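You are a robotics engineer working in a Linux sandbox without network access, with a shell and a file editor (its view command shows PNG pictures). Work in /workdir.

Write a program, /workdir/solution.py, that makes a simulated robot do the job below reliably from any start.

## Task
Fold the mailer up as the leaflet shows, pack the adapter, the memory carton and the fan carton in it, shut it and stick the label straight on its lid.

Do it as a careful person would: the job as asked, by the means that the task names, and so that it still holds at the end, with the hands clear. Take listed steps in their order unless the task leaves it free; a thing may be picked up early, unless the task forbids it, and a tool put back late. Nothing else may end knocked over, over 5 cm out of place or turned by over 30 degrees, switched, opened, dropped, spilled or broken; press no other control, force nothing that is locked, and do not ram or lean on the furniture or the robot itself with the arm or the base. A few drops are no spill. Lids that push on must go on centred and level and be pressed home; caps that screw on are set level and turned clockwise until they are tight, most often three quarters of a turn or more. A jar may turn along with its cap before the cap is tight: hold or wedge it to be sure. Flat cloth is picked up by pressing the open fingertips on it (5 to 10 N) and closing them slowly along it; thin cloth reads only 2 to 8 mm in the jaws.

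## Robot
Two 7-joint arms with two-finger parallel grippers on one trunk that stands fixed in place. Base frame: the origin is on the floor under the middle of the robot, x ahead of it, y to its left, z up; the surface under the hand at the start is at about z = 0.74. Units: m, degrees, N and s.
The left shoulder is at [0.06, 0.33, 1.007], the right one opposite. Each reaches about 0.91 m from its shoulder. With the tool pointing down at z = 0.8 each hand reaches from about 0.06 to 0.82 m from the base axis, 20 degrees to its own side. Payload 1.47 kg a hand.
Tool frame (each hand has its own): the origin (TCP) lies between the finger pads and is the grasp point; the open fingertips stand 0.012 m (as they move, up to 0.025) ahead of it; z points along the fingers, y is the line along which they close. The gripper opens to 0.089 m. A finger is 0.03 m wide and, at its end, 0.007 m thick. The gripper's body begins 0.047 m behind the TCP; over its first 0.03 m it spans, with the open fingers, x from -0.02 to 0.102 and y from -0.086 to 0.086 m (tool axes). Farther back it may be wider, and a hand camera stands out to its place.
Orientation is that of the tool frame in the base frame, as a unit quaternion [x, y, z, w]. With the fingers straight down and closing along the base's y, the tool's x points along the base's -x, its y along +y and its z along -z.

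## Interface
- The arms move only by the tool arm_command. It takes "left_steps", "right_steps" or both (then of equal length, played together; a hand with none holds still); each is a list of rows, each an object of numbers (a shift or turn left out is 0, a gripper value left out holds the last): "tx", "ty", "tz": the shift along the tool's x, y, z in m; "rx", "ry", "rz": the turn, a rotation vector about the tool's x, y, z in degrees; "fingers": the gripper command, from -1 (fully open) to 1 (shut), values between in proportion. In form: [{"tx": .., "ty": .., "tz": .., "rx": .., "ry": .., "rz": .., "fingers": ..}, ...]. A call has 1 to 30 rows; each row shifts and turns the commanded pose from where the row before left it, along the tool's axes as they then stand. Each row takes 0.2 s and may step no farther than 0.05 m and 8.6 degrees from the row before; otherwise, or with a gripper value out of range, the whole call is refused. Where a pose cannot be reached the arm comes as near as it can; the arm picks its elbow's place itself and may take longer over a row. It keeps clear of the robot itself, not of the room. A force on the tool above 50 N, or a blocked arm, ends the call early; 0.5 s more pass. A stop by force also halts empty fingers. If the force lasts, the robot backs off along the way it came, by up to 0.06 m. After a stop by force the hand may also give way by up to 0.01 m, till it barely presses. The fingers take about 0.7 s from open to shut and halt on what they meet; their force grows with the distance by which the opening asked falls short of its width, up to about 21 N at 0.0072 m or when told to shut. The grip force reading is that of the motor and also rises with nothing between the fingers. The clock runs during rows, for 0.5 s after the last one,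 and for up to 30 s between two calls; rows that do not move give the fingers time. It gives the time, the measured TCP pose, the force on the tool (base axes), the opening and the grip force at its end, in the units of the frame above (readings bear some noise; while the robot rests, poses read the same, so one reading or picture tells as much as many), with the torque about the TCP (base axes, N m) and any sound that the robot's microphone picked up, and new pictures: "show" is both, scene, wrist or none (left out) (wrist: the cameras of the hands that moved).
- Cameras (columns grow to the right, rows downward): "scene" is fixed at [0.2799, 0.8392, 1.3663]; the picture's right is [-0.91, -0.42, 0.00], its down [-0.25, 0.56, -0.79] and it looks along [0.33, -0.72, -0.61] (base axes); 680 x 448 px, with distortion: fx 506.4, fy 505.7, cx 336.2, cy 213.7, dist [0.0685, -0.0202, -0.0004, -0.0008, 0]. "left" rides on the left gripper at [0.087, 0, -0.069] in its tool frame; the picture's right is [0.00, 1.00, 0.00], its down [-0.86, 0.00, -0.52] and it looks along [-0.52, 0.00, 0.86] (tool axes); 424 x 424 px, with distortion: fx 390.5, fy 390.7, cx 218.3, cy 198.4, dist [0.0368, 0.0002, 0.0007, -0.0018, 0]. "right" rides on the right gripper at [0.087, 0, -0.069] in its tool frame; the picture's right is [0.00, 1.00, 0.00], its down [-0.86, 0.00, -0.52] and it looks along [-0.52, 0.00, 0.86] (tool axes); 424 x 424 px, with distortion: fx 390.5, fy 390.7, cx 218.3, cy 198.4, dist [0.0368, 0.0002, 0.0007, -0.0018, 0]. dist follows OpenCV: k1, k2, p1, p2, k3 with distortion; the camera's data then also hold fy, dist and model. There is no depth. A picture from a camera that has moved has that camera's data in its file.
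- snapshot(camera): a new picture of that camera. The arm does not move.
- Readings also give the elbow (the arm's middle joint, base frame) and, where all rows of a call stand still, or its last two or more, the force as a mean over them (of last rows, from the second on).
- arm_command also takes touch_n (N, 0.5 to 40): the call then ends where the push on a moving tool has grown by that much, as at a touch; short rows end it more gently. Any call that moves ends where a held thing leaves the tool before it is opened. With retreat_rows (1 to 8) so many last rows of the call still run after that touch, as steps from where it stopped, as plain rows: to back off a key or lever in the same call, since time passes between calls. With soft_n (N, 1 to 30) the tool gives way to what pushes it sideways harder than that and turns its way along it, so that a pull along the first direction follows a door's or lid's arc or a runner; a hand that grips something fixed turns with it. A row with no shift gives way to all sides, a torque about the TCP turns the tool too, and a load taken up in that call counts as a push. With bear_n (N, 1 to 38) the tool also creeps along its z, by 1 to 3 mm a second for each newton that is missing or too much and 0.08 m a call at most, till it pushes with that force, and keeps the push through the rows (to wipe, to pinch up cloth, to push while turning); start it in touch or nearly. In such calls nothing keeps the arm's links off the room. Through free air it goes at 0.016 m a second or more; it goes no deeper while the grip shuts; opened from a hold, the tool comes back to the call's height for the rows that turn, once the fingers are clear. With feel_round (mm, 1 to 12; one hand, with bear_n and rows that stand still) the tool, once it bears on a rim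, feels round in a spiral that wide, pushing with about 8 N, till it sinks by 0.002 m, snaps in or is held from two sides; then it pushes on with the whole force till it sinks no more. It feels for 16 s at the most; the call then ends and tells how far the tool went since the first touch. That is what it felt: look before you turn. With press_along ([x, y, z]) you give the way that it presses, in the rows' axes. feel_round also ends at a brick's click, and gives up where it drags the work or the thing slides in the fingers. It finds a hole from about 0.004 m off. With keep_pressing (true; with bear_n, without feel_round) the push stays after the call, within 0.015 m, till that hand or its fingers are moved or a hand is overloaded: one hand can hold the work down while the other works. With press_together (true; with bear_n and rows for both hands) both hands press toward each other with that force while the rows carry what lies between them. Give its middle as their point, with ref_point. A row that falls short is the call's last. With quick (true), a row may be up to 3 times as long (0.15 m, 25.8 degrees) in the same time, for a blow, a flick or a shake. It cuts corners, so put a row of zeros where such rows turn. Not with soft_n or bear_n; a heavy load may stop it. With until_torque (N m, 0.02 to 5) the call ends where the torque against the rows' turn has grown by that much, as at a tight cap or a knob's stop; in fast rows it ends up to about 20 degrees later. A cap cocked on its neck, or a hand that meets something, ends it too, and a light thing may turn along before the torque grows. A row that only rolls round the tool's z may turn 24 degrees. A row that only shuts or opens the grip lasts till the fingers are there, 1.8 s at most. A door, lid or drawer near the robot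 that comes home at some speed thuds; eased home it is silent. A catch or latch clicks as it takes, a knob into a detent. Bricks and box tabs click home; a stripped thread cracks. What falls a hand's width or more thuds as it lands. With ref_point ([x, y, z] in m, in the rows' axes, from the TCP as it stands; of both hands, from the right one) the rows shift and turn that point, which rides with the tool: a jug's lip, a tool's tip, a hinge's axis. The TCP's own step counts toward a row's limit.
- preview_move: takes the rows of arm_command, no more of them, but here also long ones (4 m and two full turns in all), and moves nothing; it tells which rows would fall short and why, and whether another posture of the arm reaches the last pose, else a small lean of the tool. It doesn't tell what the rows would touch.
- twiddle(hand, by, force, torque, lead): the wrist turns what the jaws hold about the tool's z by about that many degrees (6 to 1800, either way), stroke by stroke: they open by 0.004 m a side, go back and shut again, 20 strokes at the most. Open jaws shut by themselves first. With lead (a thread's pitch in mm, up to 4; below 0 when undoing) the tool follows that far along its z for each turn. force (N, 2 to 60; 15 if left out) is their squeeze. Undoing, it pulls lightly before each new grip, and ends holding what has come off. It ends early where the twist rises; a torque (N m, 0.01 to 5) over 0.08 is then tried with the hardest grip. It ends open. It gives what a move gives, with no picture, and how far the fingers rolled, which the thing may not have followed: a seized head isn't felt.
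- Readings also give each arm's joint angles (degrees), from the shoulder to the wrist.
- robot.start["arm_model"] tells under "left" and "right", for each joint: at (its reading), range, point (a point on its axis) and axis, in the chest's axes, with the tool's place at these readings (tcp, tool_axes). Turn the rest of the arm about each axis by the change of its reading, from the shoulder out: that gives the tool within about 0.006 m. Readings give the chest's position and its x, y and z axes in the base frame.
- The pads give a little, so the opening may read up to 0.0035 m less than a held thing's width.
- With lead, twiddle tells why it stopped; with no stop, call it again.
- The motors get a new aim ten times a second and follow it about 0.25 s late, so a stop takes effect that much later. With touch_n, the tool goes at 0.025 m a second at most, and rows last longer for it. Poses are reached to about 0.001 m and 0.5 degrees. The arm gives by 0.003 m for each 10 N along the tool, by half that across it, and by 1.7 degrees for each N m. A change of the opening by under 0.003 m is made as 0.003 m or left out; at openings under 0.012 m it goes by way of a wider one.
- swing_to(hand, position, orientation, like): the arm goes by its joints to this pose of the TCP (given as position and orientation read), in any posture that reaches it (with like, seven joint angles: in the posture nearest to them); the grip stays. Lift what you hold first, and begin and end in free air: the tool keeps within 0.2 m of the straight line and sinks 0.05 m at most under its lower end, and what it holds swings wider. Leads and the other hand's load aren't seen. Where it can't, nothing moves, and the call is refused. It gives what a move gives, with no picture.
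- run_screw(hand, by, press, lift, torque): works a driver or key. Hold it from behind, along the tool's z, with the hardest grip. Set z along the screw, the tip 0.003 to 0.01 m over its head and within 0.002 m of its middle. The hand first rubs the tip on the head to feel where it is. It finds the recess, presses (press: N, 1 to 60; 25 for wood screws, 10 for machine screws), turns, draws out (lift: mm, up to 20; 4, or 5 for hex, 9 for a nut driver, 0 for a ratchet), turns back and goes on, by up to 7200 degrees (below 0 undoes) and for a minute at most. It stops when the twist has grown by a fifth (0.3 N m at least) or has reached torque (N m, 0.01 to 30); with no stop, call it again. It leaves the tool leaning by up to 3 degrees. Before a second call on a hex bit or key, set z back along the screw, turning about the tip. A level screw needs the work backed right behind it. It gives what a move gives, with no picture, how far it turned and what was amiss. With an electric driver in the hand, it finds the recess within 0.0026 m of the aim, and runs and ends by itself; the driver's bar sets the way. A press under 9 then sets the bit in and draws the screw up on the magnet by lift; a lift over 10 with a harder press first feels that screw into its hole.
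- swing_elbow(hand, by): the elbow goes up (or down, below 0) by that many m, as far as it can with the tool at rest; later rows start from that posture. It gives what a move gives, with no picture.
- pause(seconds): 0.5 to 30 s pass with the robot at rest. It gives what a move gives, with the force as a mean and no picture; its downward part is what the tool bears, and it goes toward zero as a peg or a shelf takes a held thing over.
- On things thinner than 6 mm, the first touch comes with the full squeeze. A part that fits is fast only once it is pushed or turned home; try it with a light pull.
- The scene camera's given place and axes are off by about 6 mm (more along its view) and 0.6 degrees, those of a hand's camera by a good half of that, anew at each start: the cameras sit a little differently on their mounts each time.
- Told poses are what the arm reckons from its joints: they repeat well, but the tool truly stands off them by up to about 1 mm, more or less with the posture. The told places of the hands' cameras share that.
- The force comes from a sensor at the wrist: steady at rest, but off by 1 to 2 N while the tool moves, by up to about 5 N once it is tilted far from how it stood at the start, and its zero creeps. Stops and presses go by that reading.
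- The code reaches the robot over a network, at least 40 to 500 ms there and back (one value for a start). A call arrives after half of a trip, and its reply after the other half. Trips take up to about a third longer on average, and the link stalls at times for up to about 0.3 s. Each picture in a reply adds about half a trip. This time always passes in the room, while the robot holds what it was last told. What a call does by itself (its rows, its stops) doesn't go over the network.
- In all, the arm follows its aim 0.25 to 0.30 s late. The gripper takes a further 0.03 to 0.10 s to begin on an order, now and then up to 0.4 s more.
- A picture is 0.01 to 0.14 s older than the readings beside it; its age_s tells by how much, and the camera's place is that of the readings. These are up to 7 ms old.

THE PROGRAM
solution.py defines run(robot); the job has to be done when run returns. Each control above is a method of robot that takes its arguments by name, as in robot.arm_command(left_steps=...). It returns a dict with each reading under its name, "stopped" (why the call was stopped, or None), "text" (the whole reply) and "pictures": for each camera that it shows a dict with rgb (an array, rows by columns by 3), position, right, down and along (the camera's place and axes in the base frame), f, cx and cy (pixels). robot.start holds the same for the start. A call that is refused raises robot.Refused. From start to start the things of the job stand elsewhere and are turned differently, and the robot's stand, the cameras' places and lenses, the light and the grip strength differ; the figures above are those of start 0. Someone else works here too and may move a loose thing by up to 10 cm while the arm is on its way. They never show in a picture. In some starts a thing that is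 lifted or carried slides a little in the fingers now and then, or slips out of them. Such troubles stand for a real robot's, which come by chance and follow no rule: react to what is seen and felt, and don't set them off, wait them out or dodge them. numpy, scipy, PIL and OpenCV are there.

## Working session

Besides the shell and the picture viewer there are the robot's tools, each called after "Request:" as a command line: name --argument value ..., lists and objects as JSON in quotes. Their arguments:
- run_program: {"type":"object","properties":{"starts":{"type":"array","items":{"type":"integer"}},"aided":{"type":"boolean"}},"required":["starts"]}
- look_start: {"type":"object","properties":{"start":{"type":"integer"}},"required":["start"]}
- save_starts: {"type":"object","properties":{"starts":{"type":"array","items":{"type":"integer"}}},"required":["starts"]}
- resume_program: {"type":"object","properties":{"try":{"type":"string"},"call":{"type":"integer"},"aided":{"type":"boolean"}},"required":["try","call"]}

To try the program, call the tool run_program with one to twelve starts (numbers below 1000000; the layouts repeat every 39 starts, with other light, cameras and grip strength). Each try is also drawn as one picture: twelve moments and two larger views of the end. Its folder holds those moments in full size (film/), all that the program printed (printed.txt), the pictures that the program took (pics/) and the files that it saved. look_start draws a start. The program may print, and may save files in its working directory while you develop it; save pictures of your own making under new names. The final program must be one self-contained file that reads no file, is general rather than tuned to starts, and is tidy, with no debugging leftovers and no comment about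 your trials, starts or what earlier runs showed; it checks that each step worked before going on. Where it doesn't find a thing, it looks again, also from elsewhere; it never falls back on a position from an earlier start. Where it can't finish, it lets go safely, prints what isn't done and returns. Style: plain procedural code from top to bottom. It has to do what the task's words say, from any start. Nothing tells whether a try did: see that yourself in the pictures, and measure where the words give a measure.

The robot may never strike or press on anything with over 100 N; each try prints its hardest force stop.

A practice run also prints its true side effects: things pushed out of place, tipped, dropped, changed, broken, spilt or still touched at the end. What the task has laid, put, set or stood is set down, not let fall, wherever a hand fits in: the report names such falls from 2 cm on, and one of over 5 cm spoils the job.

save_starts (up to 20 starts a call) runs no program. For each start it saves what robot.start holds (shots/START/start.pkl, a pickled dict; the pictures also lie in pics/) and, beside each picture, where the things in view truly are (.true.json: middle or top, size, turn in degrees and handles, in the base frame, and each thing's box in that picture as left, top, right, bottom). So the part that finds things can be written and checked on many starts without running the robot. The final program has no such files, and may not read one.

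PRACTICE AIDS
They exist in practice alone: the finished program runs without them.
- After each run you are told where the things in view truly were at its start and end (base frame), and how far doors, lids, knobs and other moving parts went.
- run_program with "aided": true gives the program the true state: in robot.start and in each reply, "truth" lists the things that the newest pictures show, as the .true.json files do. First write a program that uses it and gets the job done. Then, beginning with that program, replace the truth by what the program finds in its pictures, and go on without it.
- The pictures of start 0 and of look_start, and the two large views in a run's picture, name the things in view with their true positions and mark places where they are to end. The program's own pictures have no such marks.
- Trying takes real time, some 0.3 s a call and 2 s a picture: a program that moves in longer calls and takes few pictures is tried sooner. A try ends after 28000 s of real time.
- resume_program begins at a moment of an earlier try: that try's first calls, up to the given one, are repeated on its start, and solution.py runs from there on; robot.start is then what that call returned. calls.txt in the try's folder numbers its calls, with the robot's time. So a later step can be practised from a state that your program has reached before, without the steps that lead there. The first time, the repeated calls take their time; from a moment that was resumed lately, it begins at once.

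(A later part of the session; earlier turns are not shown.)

View /workdir/v/a.png

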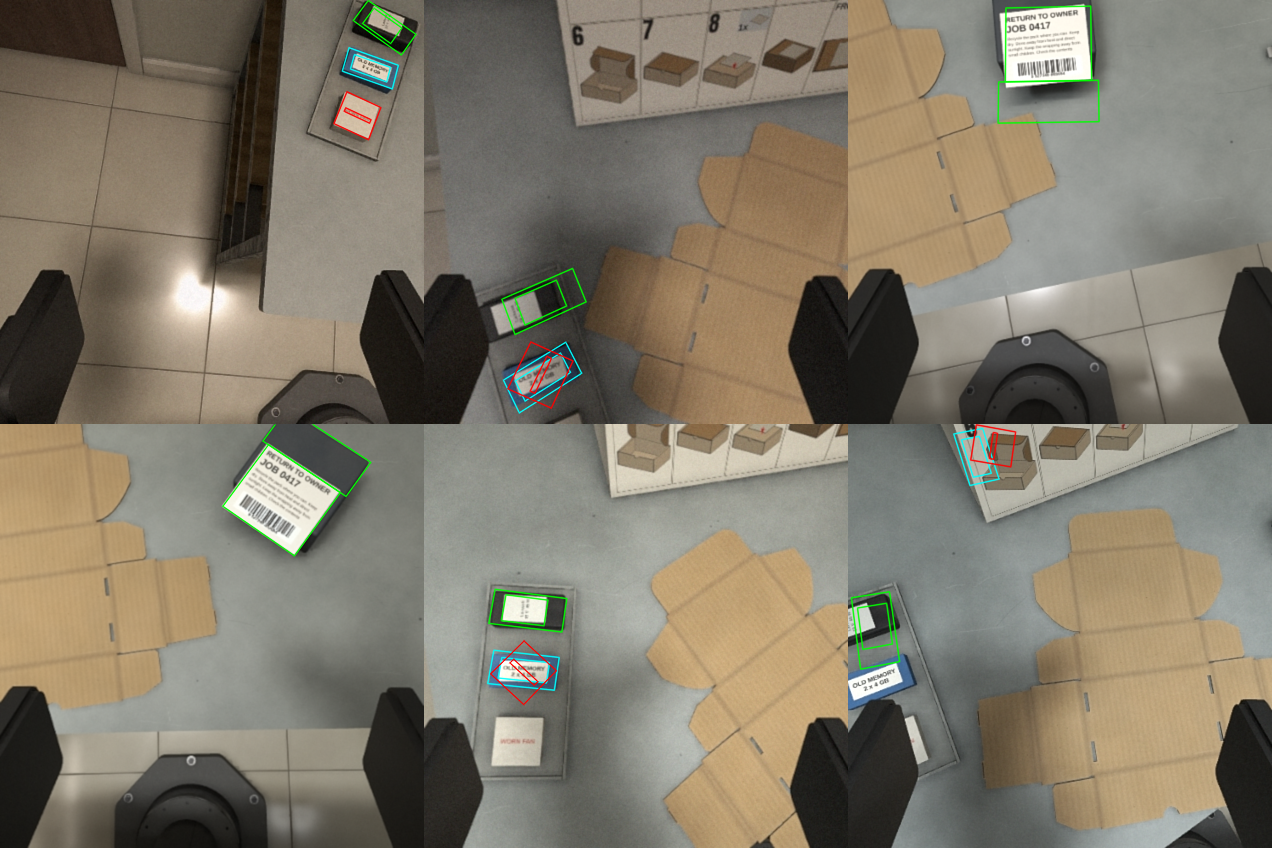

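```bash
cd /workdir && ls && wc -l src/* && cat src/a_motion.py src/dbg.py
```

```text
kin.py
lg
lib0.py
lib1.py
mk
pics
r1.py
r_survey.py
runs
shots
solution.py
src
src_bak1
start0
tools
v
  255 src/a_motion.py
  245 src/b_vision.py
  198 src/c_fold.py
   52 src/d_pack.py
   54 src/dbg.py
   85 src/e_lid.py
   35 src/f_label.py
  924 total
import re

import cv2
import numpy as np
from scipy.ndimage import map_coordinates
from scipy.optimize import minimize
from scipy.spatial.transform import Rotation

X, Y, Z = np.eye(3)
HAND = {-1: 'left', 1: 'right'}
TIP = 24.2                                  # shut fingertips ahead of the TCP, mm
LINKS = np.array([[0, 0, 0], [0, 0, 293], [52.5, 0, 0], [-77.5, 0, 342.5], [0, 0, 0], [-76, 0, 97], [0, 0, 149.8 + TIP]])
LOW = np.radians([-175, -116, -175, -3, -175, -95, -175])
HIGH = np.radians([175, 118, 175, 181, 175, 178, 175])

state = {}


class Trouble(Exception):
    """A step did not work."""


def vec(*a):
    return np.array(a, float)


def unit(v):
    return np.asarray(v, float) / np.linalg.norm(v)


def cos(a):
    return np.cos(np.radians(a))


def sin(a):
    return np.sin(np.radians(a))


def rot(axis, degrees):
    return cv2.Rodrigues(unit(axis) * np.radians(degrees))[0]


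def rotvec(R):
    return Rotation.from_matrix(R).as_rotvec()


def ori(z, x):
    """Tool axes with the fingers along z and the camera as near x as can be."""
    z = unit(z)
    x = unit(x - z * np.dot(x, z))
    return np.stack([x, np.cross(z, x), z], 1)


def span(a, b, step):
    """Even steps from a (left out) to b."""
    return np.linspace(a, b, max(1, int(np.ceil(abs(b - a) / step))) + 1)[1:]


def shortening(width):
    """How far the fingertips stand behind their shut place at this opening."""
    return 54.26 - np.sqrt(55 ** 2 - (width / 2 - 9) ** 2)


def to_base(t, R):
    origin, axes = state['frame']
    return origin + axes @ t, axes @ R


def to_work(p, R):
    origin, axes = state['frame']
    return (p - origin) @ axes, axes.T @ R


def measured(s):
    R = Rotation.from_quat(state['reply'][HAND[s] + '_orientation']).as_matrix()
    return 1000 * np.array(state['reply'][HAND[s] + '_position']) + TIP * R[:, 2], R


def aim(s):
    return to_work(*state['aim'][s])


def tip(s):
    return to_work(*measured(s))[0]


def force(s):
    return np.array(state['reply'][HAND[s] + '_contact_force']) @ state['frame'][1]


def width(s):
    return 1000 * state['reply'][HAND[s] + '_width']


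def joints(s):
    return np.radians(state['reply'][HAND[s] + '_joint angles'])


def forward(s, q):
    """Fingertip place, tool axes, Jacobian and joint places of an arm."""
    R, p, places, axes = np.eye(3), vec(60, -330 * s, 1007), [], []
    for j in range(7):
        places.append(p)
        c, n = np.cos(q[j]), np.sin(q[j])
        if j % 2:
            axes.append(R[:, 1])
            R = R @ np.array([[c, 0, n], [0, 1, 0], [-n, 0, c]])
        else:
            axes.append(s * R[:, 2])
            R = R @ np.array([[c, -s * n, 0], [s * n, c, 0], [0, 0, 1]])
        p = p + R @ LINKS[j]
    places, axes = np.array(places), np.array(axes)
    return p, R * [-1, -1, 1], np.vstack([np.cross(axes, p - places).T, 300 * axes.T]), places


def inverse(s, p1, R1, q, tries=40):
    for _ in range(tries):
        p, R, J, _ = forward(s, q)
        e = np.r_[p1 - p, 300 * cv2.Rodrigues(R1 @ R.T)[0].ravel()]
        if e @ e < 1:
            return q
        d = J.T @ np.linalg.solve(J @ J.T + (10 + 0.3 * e @ e) * np.eye(6), e)
        q = np.clip(q + d * min(1, 0.4 / abs(d).max()), LOW + 0.05, HIGH - 0.05)
    return None


def between(a, b, k):
    return a[0] + (b[0] - a[0]) * k, a[1] @ cv2.Rodrigues(rotvec(a[1].T @ b[1]) * k)[0]


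def steps_needed(a, b, step, turn):
    angle = np.degrees(np.linalg.norm(rotvec(a[1].T @ b[1])))
    return max(1, int(np.ceil(max(np.linalg.norm(b[0] - a[0]) / step, angle / turn) - 1e-6)))


def awkwardness(s, q):
    """Grows near joint limits, with a low elbow, a stretched or folded arm and a flipped wrist."""
    places = forward(s, q)[3]
    near = np.maximum(0, 0.6 - np.minimum(q - LOW, HIGH - q)) / 0.3
    return (near @ near + (max(0, 0.95 - q[3]) / 0.2) ** 2 + (1300 - places[3][2]) / 60
            + 2 * (q[5] < 0) + (max(0, 0.45 - abs(q[5])) / 0.2) ** 2 + abs(q[2]) / 3 + max(0, 900 - places[5][2]) / 40)


def posture_for(s, way):
    """The joint angles at the first pose from which the arm follows the whole way best."""
    way = [to_base(*w[:2]) for w in way]
    dense = [between(a, b, k) for a, b in zip(way, way[1:]) for k in span(0, 1, 1 / steps_needed(a, b, 30, 6))]
    bearing = s * np.degrees(np.arctan2(way[0][0][1] + 330 * s, way[0][0][0] - 60))
    best = (np.inf, None)
    for swivel, wrist, pitch in ((0, 0, 70), (-35, 0, 70), (35, 0, 70), (0, 70, 50), (0, -70, 50), (0, 120, -40), (0, -120, -40)):
        for roll in (-90, 90):
            q = first = inverse(s, *way[0], np.radians([bearing - swivel, 15, swivel, 110, wrist, pitch, roll]))
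            worst = np.inf if q is None else awkwardness(s, q)
            for pose in dense:
                if worst >= best[0]:
                    break
                q = inverse(s, *pose, q, 12)
                worst = np.inf if q is None else max(worst, awkwardness(s, q))
            if worst < best[0]:
                best = (worst, first)
    return best


def row(a, b):
    shift = a[1].T @ (b[0] - a[0] - TIP * (b[1][:, 2] - a[1][:, 2])) / 1000
    out = dict(zip(('tx', 'ty', 'tz', 'rx', 'ry', 'rz'), map(float, np.r_[shift, np.degrees(rotvec(a[1].T @ b[1]))])))
    if len(b) > 2 and b[2] is not None:
        out['fingers'] = float(np.clip(1 - b[2] / 44.45, -1, 1))
    return out


def path(s, way, step=35, turn=7, laden=False, **options):
    """Takes a hand along a way, a list of (tip, axes[, opening]) in the work frame. Returns why it stopped early, if it did."""
    poses = [state['aim'][s]]
    for pose in way:
        ends = poses[-1], to_base(*pose[:2])
        poses += [(*between(*ends, k), *pose[2:]) for k in span(0, 1, 1 / steps_needed(*ends, step, turn))]
    poses = poses[1:]
    while poses:
        rows = [row(a, b) for a, b in zip([state['aim'][s]] + poses, poses[:30])]
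        reply = state['reply'] = state['robot'].arm_command(**{HAND[s] + '_steps': rows}, **options)
        stopped, short = reply['stopped'], 'short' in reply['text']
        state['aim'][s] = measured(s) if stopped or short else poses[len(rows) - 1][:2]
        trace([s])
        if short:
            raise Trouble('an arm fell short of its aim')
        if stopped and 'left the tool' in stopped and not laden:
            rest = poses[int(re.search(r'row (\d+)', stopped).group(1)) - 1:]
            return path(s, [(*to_work(*pose[:2]), *pose[2:]) for pose in rest], step, turn, **options)
        if stopped:
            return stopped
        poses = poses[30:]
    return None


def go(s, t, R=None, opening=None, **options):
    return path(s, [(t, aim(s)[1] if R is None else R, opening)], **options)


def grip(s, opening):
    state['reply'] = state['robot'].arm_command(**{HAND[s] + '_steps': [{'fingers': float(np.clip(1 - opening / 44.45, -1, 1))}]})
    trace([s])
    return width(s)


def pause(seconds):
    state['reply'] = state['robot'].pause(seconds=seconds)


def swing(s, t, R, q):
    p, R = to_base(t, R)
    state['reply'] = state['robot'].swing_to(hand=HAND[s], position=((p - TIP * R[:, 2]) / 1000).tolist(),
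                                             orientation=Rotation.from_matrix(R).as_quat().tolist(), like=np.degrees(q).tolist())
    state['aim'][s] = (p, R)


def hover(s):
    return vec(230 * s, -40, 300)


def park(s):
    go(s, aim(s)[0] * [1, 1, 0] + [0, 0, max(aim(s)[0][2], 200)], step=45)
    go(s, hover(s), step=45)


def enter(s, way, opening):
    """Brings a parked hand to the start of a way, in a posture that suits all of it."""
    cost, q = posture_for(s, [(hover(s), way[0][1])] + way)
    if q is None:
        raise Trouble('out of reach')
    log('enter', s, 'cost %.1f' % cost, np.degrees(q))
    swing(s, hover(s), way[0][1], q)
    go(s, way[0][0], opening=opening, step=45)


def pin(s, t, R, opening, push):
    """Presses the card at t down with the fingertips and keeps pressing."""
    z = R[:, 2]
    t = t + z * shortening(opening)
    enter(s, [(t - 70 * z, R), (t, R)], opening)
    go(s, t + 8 * Z)
    if not go(s, t - 15 * Z, touch_n=4):
        raise Trouble('felt no card under the fingers')
    state['reply'] = state['robot'].arm_command(**{HAND[s] + '_steps': [{}] * 6}, bear_n=push, keep_pressing=True,
                                                press_along=(-Z @ R).tolist())
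    trace([s])
    state['aim'][s] = measured(s)


def withdraw(s, distance=70):
    t, R = aim(s)
    for _ in range(3):
        if not go(s, t - distance * R[:, 2]):
            break
    state['aim'][s] = measured(s)


np.set_printoptions(precision=1, suppress=True, linewidth=200)
DBG={'n':0,'v':0,'ang':{}}
def log(*a):
    with open('log.txt','a') as f: print(*a,file=f)
def trace(ways):
    r=state['reply']
    for s in ways:
        e=tip(s)-aim(s)[0];f=force(s)
        if DBG['v'] or abs(f).max()>6 or abs(e).max()>4 or r.get('heard'):
            log(HAND[s][0],tip(s).round(),*(('e',e) if abs(e).max()>1.5 else ()),'F',f,'w%.1f'%width(s),r.get('heard') or '')
    if r['stopped'] and 'changed by as much' not in r['stopped']: log('   STOP',r['stopped'][:200])
    if 'short' in r['text']: log('   SHORT',[l for l in r['text'].split('\n') if 'short' in l],[np.degrees(joints(s)) for s in ways])
def truth(cams=('scene',),tag='',save=True):
    T={};ims=[]
    for cam in cams:
        r=state['robot'].snapshot(camera=cam)
        for t in r.get('truth',[]): T[t['name']]=t
        ims.append(cv2.resize(r['pictures'][cam]['rgb'][...,::-1],(644 if cam=='scene' else 424,424)))
    if save:
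        DBG['n']+=1;cv2.imwrite(f"s{DBG['n']:02d}_{tag}.png",np.hstack(ims))
    o=[]
    for n,t in T.items():
        if 'now' in t:
            DBG['ang'][n[7:]]=t['now']
            if (abs(t['now'])>=1.5 or n[7:] in('lid','back wall','front wall')) and not(DBG.get('lid') and 'wing' not in n and n.split()[1] in('left','right')):o.append(''.join(w[0] for w in n.split()[1:]).upper()+'=%.0f'%t['now'])
    m=T.get('mailer')
    log('  #',DBG['n'],tag,' '.join(sorted(o)),*((to_work(1000*np.array(m['centre']),np.eye(3))[0].round(),m['yaw'],m['tilt']) if m else ()),'t%.0f'%state['reply']['clock'])
    return T
def true_frame(T):
    m=T['mailer'];state['frame']=(vec(1000*m['centre'][0],1000*m['centre'][1],740),rot(Z,m['yaw']))
class Count:
    def __init__(me,r): me.r=r;me.n=0;me.start=r.start;me.Refused=r.Refused if hasattr(r,'Refused') else Exception
    def __getattr__(me,k):
        def f(**kw):
            out=getattr(me.r,k)(**kw);me.n+=1;return out
        return f
def mark(name): log('==',name,'after call',state['robot'].n,'t%.0f'%state['reply']['clock'])
def init(robot,n0=0):
    state.update(robot=Count(robot),reply=robot.start,frame=(vec(0,0,740),np.eye(3)))
    state['robot'].n=n0
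    state['aim']={s:measured(s) for s in HAND}
    T={t['name']:t for t in robot.start.get('truth',[])}
    if 'mailer' in T: true_frame(T)
    return T
ALL=('scene','left','right')
def true_item(T,name):
    m=T[name];p=1000*np.array(m['centre']);p[2]=1000*m['foot_top_z'][1]
    t,R=to_work(p,rot(Z,m['yaw']));return t,R[:,0]
def show_items(T):
    for n in ('adapter','memory carton','fan carton','label'):
        if n in T:
            t,a=true_item(T,n);log('   ',n,t,'yaw %.0f'%np.degrees(np.arctan2(a[1],a[0])),'tilt',T[n]['tilt'])
```

```bash
cd /workdir && cat src/b_vision.py
```

```text
EYE = vec(87, 0, -69 - TIP)
BENCH = (vec(0, 0, 740), np.eye(3))


def rectangle(x0, x1, y0, y1):
    return [(x0, y0), (x1, y0), (x1, y1), (x0, y1)]


# The blank, panel by panel: the panel it hangs on, the way it extends from its crease, its outline.
PANELS = {
    'base': (None, Y, rectangle(-93.2, 93.2, -59, 59)),
    'front': ('base', -Y, rectangle(-90, 90, -121.5, -59)),
    'back': ('base', Y, rectangle(-90, 90, 59, 121.8)),
    'lid': ('back', Y, rectangle(-82, 82, 121.8, 236.5)),
    'flap': ('lid', Y, [(78, 236.5), (78, 277), (72, 289), (60, 295), (-60, 295), (-72, 289), (-78, 277), (-78, 236.5)]),
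}
PANELS.update({(name, s): (parent if parent in PANELS else (parent, s), s * X, [(s * x, y) for x, y in outline])
               for s in HAND for name, parent, outline in (
    ('front ear', 'front', [(90, -62), (146, -62), (146, -104), (121, -118), (90, -118)]),
    ('back ear', 'back', [(90, 62), (146, 62), (146, 104), (121, 118), (90, 118)]),
    ('wing', 'lid', [(82, 125), (102, 131), (118, 143), (130, 158), (136.5, 178), (136.5, 212), (82, 230)]),
    ('outer', 'base', rectangle(93.2, 156.3, -60.5, 60.5)),
    ('top', 'outer', rectangle(156.3, 163.1, -58, 58)),
    ('inner', 'top', rectangle(163.1, 226.8, -57, 57)))})


def pose_at(x, y, yaw, z=740):
    return vec(x, y, z), rot(Z, yaw)


def yaw_of(R):
    return np.degrees(np.arctan2(R[1, 0], R[0, 0]))


def placed(pose, points):
    return pose[0] + points @ pose[1].T


def along_outline(outline, step):
    corners = np.array(outline, float)
    return np.array([a + (b - a) * k for a, b in zip(corners, np.roll(corners, -1, 0))
                     for k in span(0, 1, step / np.linalg.norm(b - a))])


def at_heights(points, *heights):
    return np.vstack([np.c_[points, np.full(len(points), z)] for z in heights])


RIMS = {name: at_heights(along_outline(outline, 7), 0, 3) for name, (_, _, outline) in PANELS.items()}


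def folded(angles):
    """Points round the edges of each panel when the creases stand at these angles."""
    poses = {None: (np.zeros(3), np.eye(3))}
    for name, (parent, outward, _) in PANELS.items():
        crease = (RIMS[name] @ outward).min() * outward + 1.5 * Z
        Q = rot(np.cross(outward, Z), angles.get(name, 0))
        poses[name] = placed(poses[parent], crease - Q @ crease), poses[parent][1] @ Q
    return [placed(poses[name], RIMS[name]) for name in PANELS]


def project(pic, points, mount=None):
    """Columns and rows at which points of the base frame show in a picture."""
    mount = state['mount'][pic['hand']] if mount is None else mount
    seen = ((points - pic['eye']) @ pic['axes'] - mount[:3]) @ cv2.Rodrigues(np.radians(mount[3:]))[0]
    depth = np.maximum(seen[..., 2], 10)
    x, y = np.clip(seen[..., 0] / depth, -3, 3), np.clip(seen[..., 1] / depth, -3, 3)
    k1, k2, p1, p2, _ = pic['dist']
    r = np.minimum(x * x + y * y, 1)
    gain = 1 + k1 * r + k2 * r * r + 2 * p1 * y + 2 * p2 * x
    return np.stack([pic['f'] * (x * gain + p2 * r) + pic['cx'], pic['fy'] * (y * gain + p1 * r) + pic['cy']], -1)


def sample(image, pixels, order=1):
    return map_coordinates(image, [pixels[..., 1], pixels[..., 0]], order=order)


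def silhouette(pic, parts):
    mask = np.zeros(pic['rgb'].shape[:2], np.uint8)
    for points in parts:
        cv2.fillConvexPoly(mask, cv2.convexHull(np.int32(16 * project(pic, points))), 1, shift=4)
    return mask


def hand_parts(pose, opening):
    """Corner points of the fingers, the gripper's body and its camera."""
    gap, end = opening / 2, -shortening(opening)
    parts = [at_heights(rectangle(-28, 28, -62, 62), -72, -200), at_heights(rectangle(-55, 105, -25, 25), -92, -146)]
    for side in (1, -1):
        parts.append(at_heights(rectangle(-17, 17, side * gap, side * (gap + 14)), end + 1, end - 41))
        parts.append(np.vstack([parts[-1][4:], at_heights(rectangle(-20, 20, side * gap, side * (gap + 50)), end - 61)]))
    return [placed(pose, part) for part in parts]


def develop(s, pic, hidden):
    """Adds to a picture its colour channels and the mask of the pixels that the robot leaves clear."""
    logs = np.log(cv2.GaussianBlur(np.float32(pic['rgb']), (0, 0), 0.7) + 4)
    pic.update(hand=s, eye=1000 * np.array(pic['position']), axes=np.stack([pic['right'], pic['down'], pic['along']], 1),
               light=logs.mean(2), warm=logs[..., 0] - logs[..., 2], red=logs[..., 0] - logs[..., 1])
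    pic['clear'] = np.float32(1 - cv2.dilate(silhouette(pic, hidden), np.ones((25, 25))))
    return pic


def card_mask(pic):
    mask = np.uint8(pic['warm'] > state['grey'][pic['hand']] + 0.29)
    return cv2.medianBlur(cv2.morphologyEx(cv2.medianBlur(mask, 3), cv2.MORPH_CLOSE, np.ones((3, 3))), 3)


def signed_distance(mask):
    inside, outside = (cv2.distanceTransform(m, cv2.DIST_L2, 5) for m in (mask, 1 - mask))
    return np.where(mask, 0.5 - np.minimum(inside, 99), np.minimum(outside, 99) - 0.5)


def search_mailer(pics, angles, guess, reach, turn, step):
    """The pose near a guess at which the mailer best covers the brown in the pictures."""
    points = np.vstack(folded(angles))[::9]
    offsets = np.array([(x, y, 0) for x in span(-reach[0] - step, reach[0], step) for y in span(-reach[1] - step, reach[1], step)])
    evidence = [cv2.GaussianBlur(pic['clear'] * (cv2.dilate(card_mask(pic), np.ones((9, 9))) - 0.8), (0, 0), 3) for pic in pics]
    best = (-np.inf, guess)
    for yaw in yaw_of(guess[1]) + span(-turn - step / 2.5, turn, step / 2.5):
        moved = placed((guess[0], rot(Z, yaw)), points) + offsets[:, None]
        scores = sum(sample(image, project(pic, moved), 0).sum(1) for pic, image in zip(pics, evidence))
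        if scores.max() > best[0]:
            best = scores.max(), (guess[0] + offsets[scores.argmax()], rot(Z, yaw))
    return best[1]


def fit_mailer(pics, angles, pose, free=(), calibrate=False):
    """Fits the mailer's outline to the pictures. Returns its pose, its angles and the share of the outline that matches."""
    fields = [signed_distance(card_mask(pic)) for pic in pics]
    first = np.r_[pose[0][:2], yaw_of(pose[1]), 0, [angles[name] for name in free], np.zeros(12 * calibrate)]
    spread = np.r_[200, 200, 60, 0.1, [25] * len(free), [2, 2, 3, 0.25, 0.25, 0.25] * 2 * calibrate]

    def parts(v):
        return [placed(pose_at(*v[:3]), rim) for rim in folded({**angles, **dict(zip(free, v[4:]))})]

    def mounts(v):
        return {-1: v[-12:-6], 1: v[-6:]} if calibrate else state['mount']

    def misses(v, chosen):
        points = np.vstack(parts(v))
        return np.concatenate([sample(field, project(pic, points[k], mounts(v)[pic['hand']])) + v[3]
                               for pic, field, k in zip(pics, fields, chosen)])

    v = first.copy()
    for tolerance in (20, 20, 12, 8, 5, 3, 2, 2, 1.5, 1.5):
        state['mount'], shape, chosen = mounts(v), parts(v), []
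        for pic in pics:
            pixels = project(pic, np.vstack(shape))
            outline = signed_distance(cv2.morphologyEx(silhouette(pic, shape), cv2.MORPH_CLOSE, np.ones((5, 5))))
            chosen.append((sample(outline, pixels) > -1.2) & (sample(pic['clear'], pixels) > 0.99)
                          & (pixels.min(1) > 4) & (pixels.max(1) < len(outline) - 5))
        miss = misses(v, chosen)
        if len(miss) < 30:
            return pose, angles, 0
        J = np.stack([(misses(v + d, chosen) - misses(v - d, chosen)) / (2 * d.sum()) for d in np.diag(np.minimum(spread / 2, 0.6))], 1)
        weighted = J.T * 0.25 / (1 + (miss / tolerance) ** 2)
        v = v - np.linalg.solve(weighted @ J + np.diag(spread ** -2.0), weighted @ miss + (v - first) / spread ** 2)
    return pose_at(*v[:3]), {**angles, **dict(zip(free, v[4:]))}, np.mean(abs(miss) < 3)


def find_edge(pics):
    """The pose of the bench's near edge, where its cool grey gives way to the floor; the y axis points inward."""
    depths, across = np.arange(200.0, 600, 3), np.arange(-600.0, 600, 15)
    grid = np.array([[(a, d, 0) for a in across] for d in depths])
    best = (-np.inf, None)
    maps = [(pic, np.clip(cv2.blur(pic['warm'], (5, 5)) - state['grey'][pic['hand']], 0, 0.2),
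             pic['clear'] * (1 - cv2.dilate(card_mask(pic), np.ones((9, 9))))) for pic in pics]
    for yaw in np.arange(-135.0, -45):
        pose, scores = pose_at(0, 0, yaw), 0
        for pic, warm, usable in maps:
            near, far = (project(pic, placed(pose, grid + by * Y)) for by in (-6, 6))
            scores += ((sample(warm, near, 0) - sample(warm, far, 0)) * sample(usable, near, 0) * sample(usable, far, 0)).sum(1)
        if scores.max() > best[0]:
            best = scores.max(), (placed(pose, depths[scores.argmax()] * Y), pose[1])
    return best[1], best[0]


# How the things look from above: rectangles, each with the channel that steps at its border and by how much.
LOOKS = {
    'adapter': [('light', 0.6, rectangle(-29.8, 21, -16.4, 16.4)), ('light', -0.35, rectangle(-43.5, 43.5, -21.5, 21.5))],
    'memory carton': [('light', 0.4, rectangle(-28.4, 28.4, -12.4, 12.4)), ('warm', -0.3, rectangle(-39, 39, -20, 20))],
    'fan carton': [('light', 0.2, rectangle(-27, 27, -27, 27)), ('red', 0.05, rectangle(-20, 20, -3, 3))],
    'label': [('light', 0.4, rectangle(-51, 51, -46, 46)), ('light', -0.4, rectangle(-59, 59, 46, 96))],
    'stuck label': [('warm', -0.3, rectangle(-51, 51, -46, 46))],
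}


def probes(outline, gap):
    """Points just inside and just outside each side of a rectangle."""
    corners = np.c_[outline, np.zeros(4)]
    sides = np.roll(corners, -1, 0) - corners
    points = corners[:, None] + sides[:, None] * np.linspace(0.1, 0.9, 7)[:, None]
    inward = np.array([np.cross(Z, unit(side)) for side in sides])[:, None]
    return np.stack([points + gap * inward, points - gap * inward])


def search_thing(name, pic, near, reach):
    """The best match for a thing within reach of a point at the height of its top, and how good it is."""
    cell, border = 2.5, 50
    count = int(reach / cell)
    steps = np.arange(-count - border, count + border + 1) * cell
    pixels = project(pic, near + np.stack(np.meshgrid(steps, steps, 0, indexing='ij'), -1)[:, :, 0])
    maps = {channel: np.where(sample(pic['clear'], pixels) > 0.99, sample(pic[channel], pixels), np.nan) for channel, _, _ in LOOKS[name]}
    best = (-np.inf, None)
    for yaw in range(0, 360, 6):
        R, matches = rot(Z, yaw), []
        for channel, step, outline in LOOKS[name]:
            for side in np.rint(probes(outline, 3) @ R.T / cell + border).astype(int).swapaxes(0, 1):
                inside, outside = (sum(maps[channel][i:i + 2 * count + 1, j:j + 2 * count + 1] for i, j, _ in half) for half in side)
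                matches.append(np.clip(np.nan_to_num(inside - outside) / (7 * step), -1, 1))
        scores = np.mean(matches, 0)
        i, j = np.unravel_index(scores.argmax(), scores.shape)
        if scores[i, j] > best[0]:
            best = scores[i, j], (near + cell * vec(i - count, j - count, 0), R)
    return best


def fit_thing(name, pics, pose):
    """Refines a thing's pose, with two pictures its height too. Returns how good the match is and the pose."""
    def matches(v, look, gap):
        channel, step, outline = look
        points = placed(pose_at(*v, *([] if len(pics) > 1 else [pose[0][2]])), probes(outline, gap))
        return np.array([-np.diff(sample(pic[channel], project(pic, points)).mean(2), axis=0) for pic in pics]) / step

    v = np.r_[pose[0][:2], yaw_of(pose[1]), pose[0][2]][:3 + (len(pics) > 1)]
    for gaps in ((2, 4), (0.7, 1.5)):
        v = minimize(lambda u: -sum(np.arcsinh(2 * matches(u, LOOKS[name][0], gap)).sum() for gap in gaps), v, method='Nelder-Mead',
                     options={'initial_simplex': v + 2 * np.eye(len(v) + 1, len(v), -1), 'xatol': 0.05, 'fatol': 0.01}).x
    return np.clip([matches(v, look, 3) for look in LOOKS[name]], -1, 1).mean(), pose_at(*np.r_[v, pose[0][2]][:4])


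def gaze(eye, target, top):
    """Hand pose that puts its camera at eye, looking at target, with the picture's top toward top."""
    R = ori(target - eye, top) @ rot(Y, 31.2)
    return eye - R @ EYE, R


def reach(s, t, R):
    q = posture_for(s, [(t, R)])[1]
    if q is None:
        raise Trouble('out of reach')
    swing(s, t, R, q)
```

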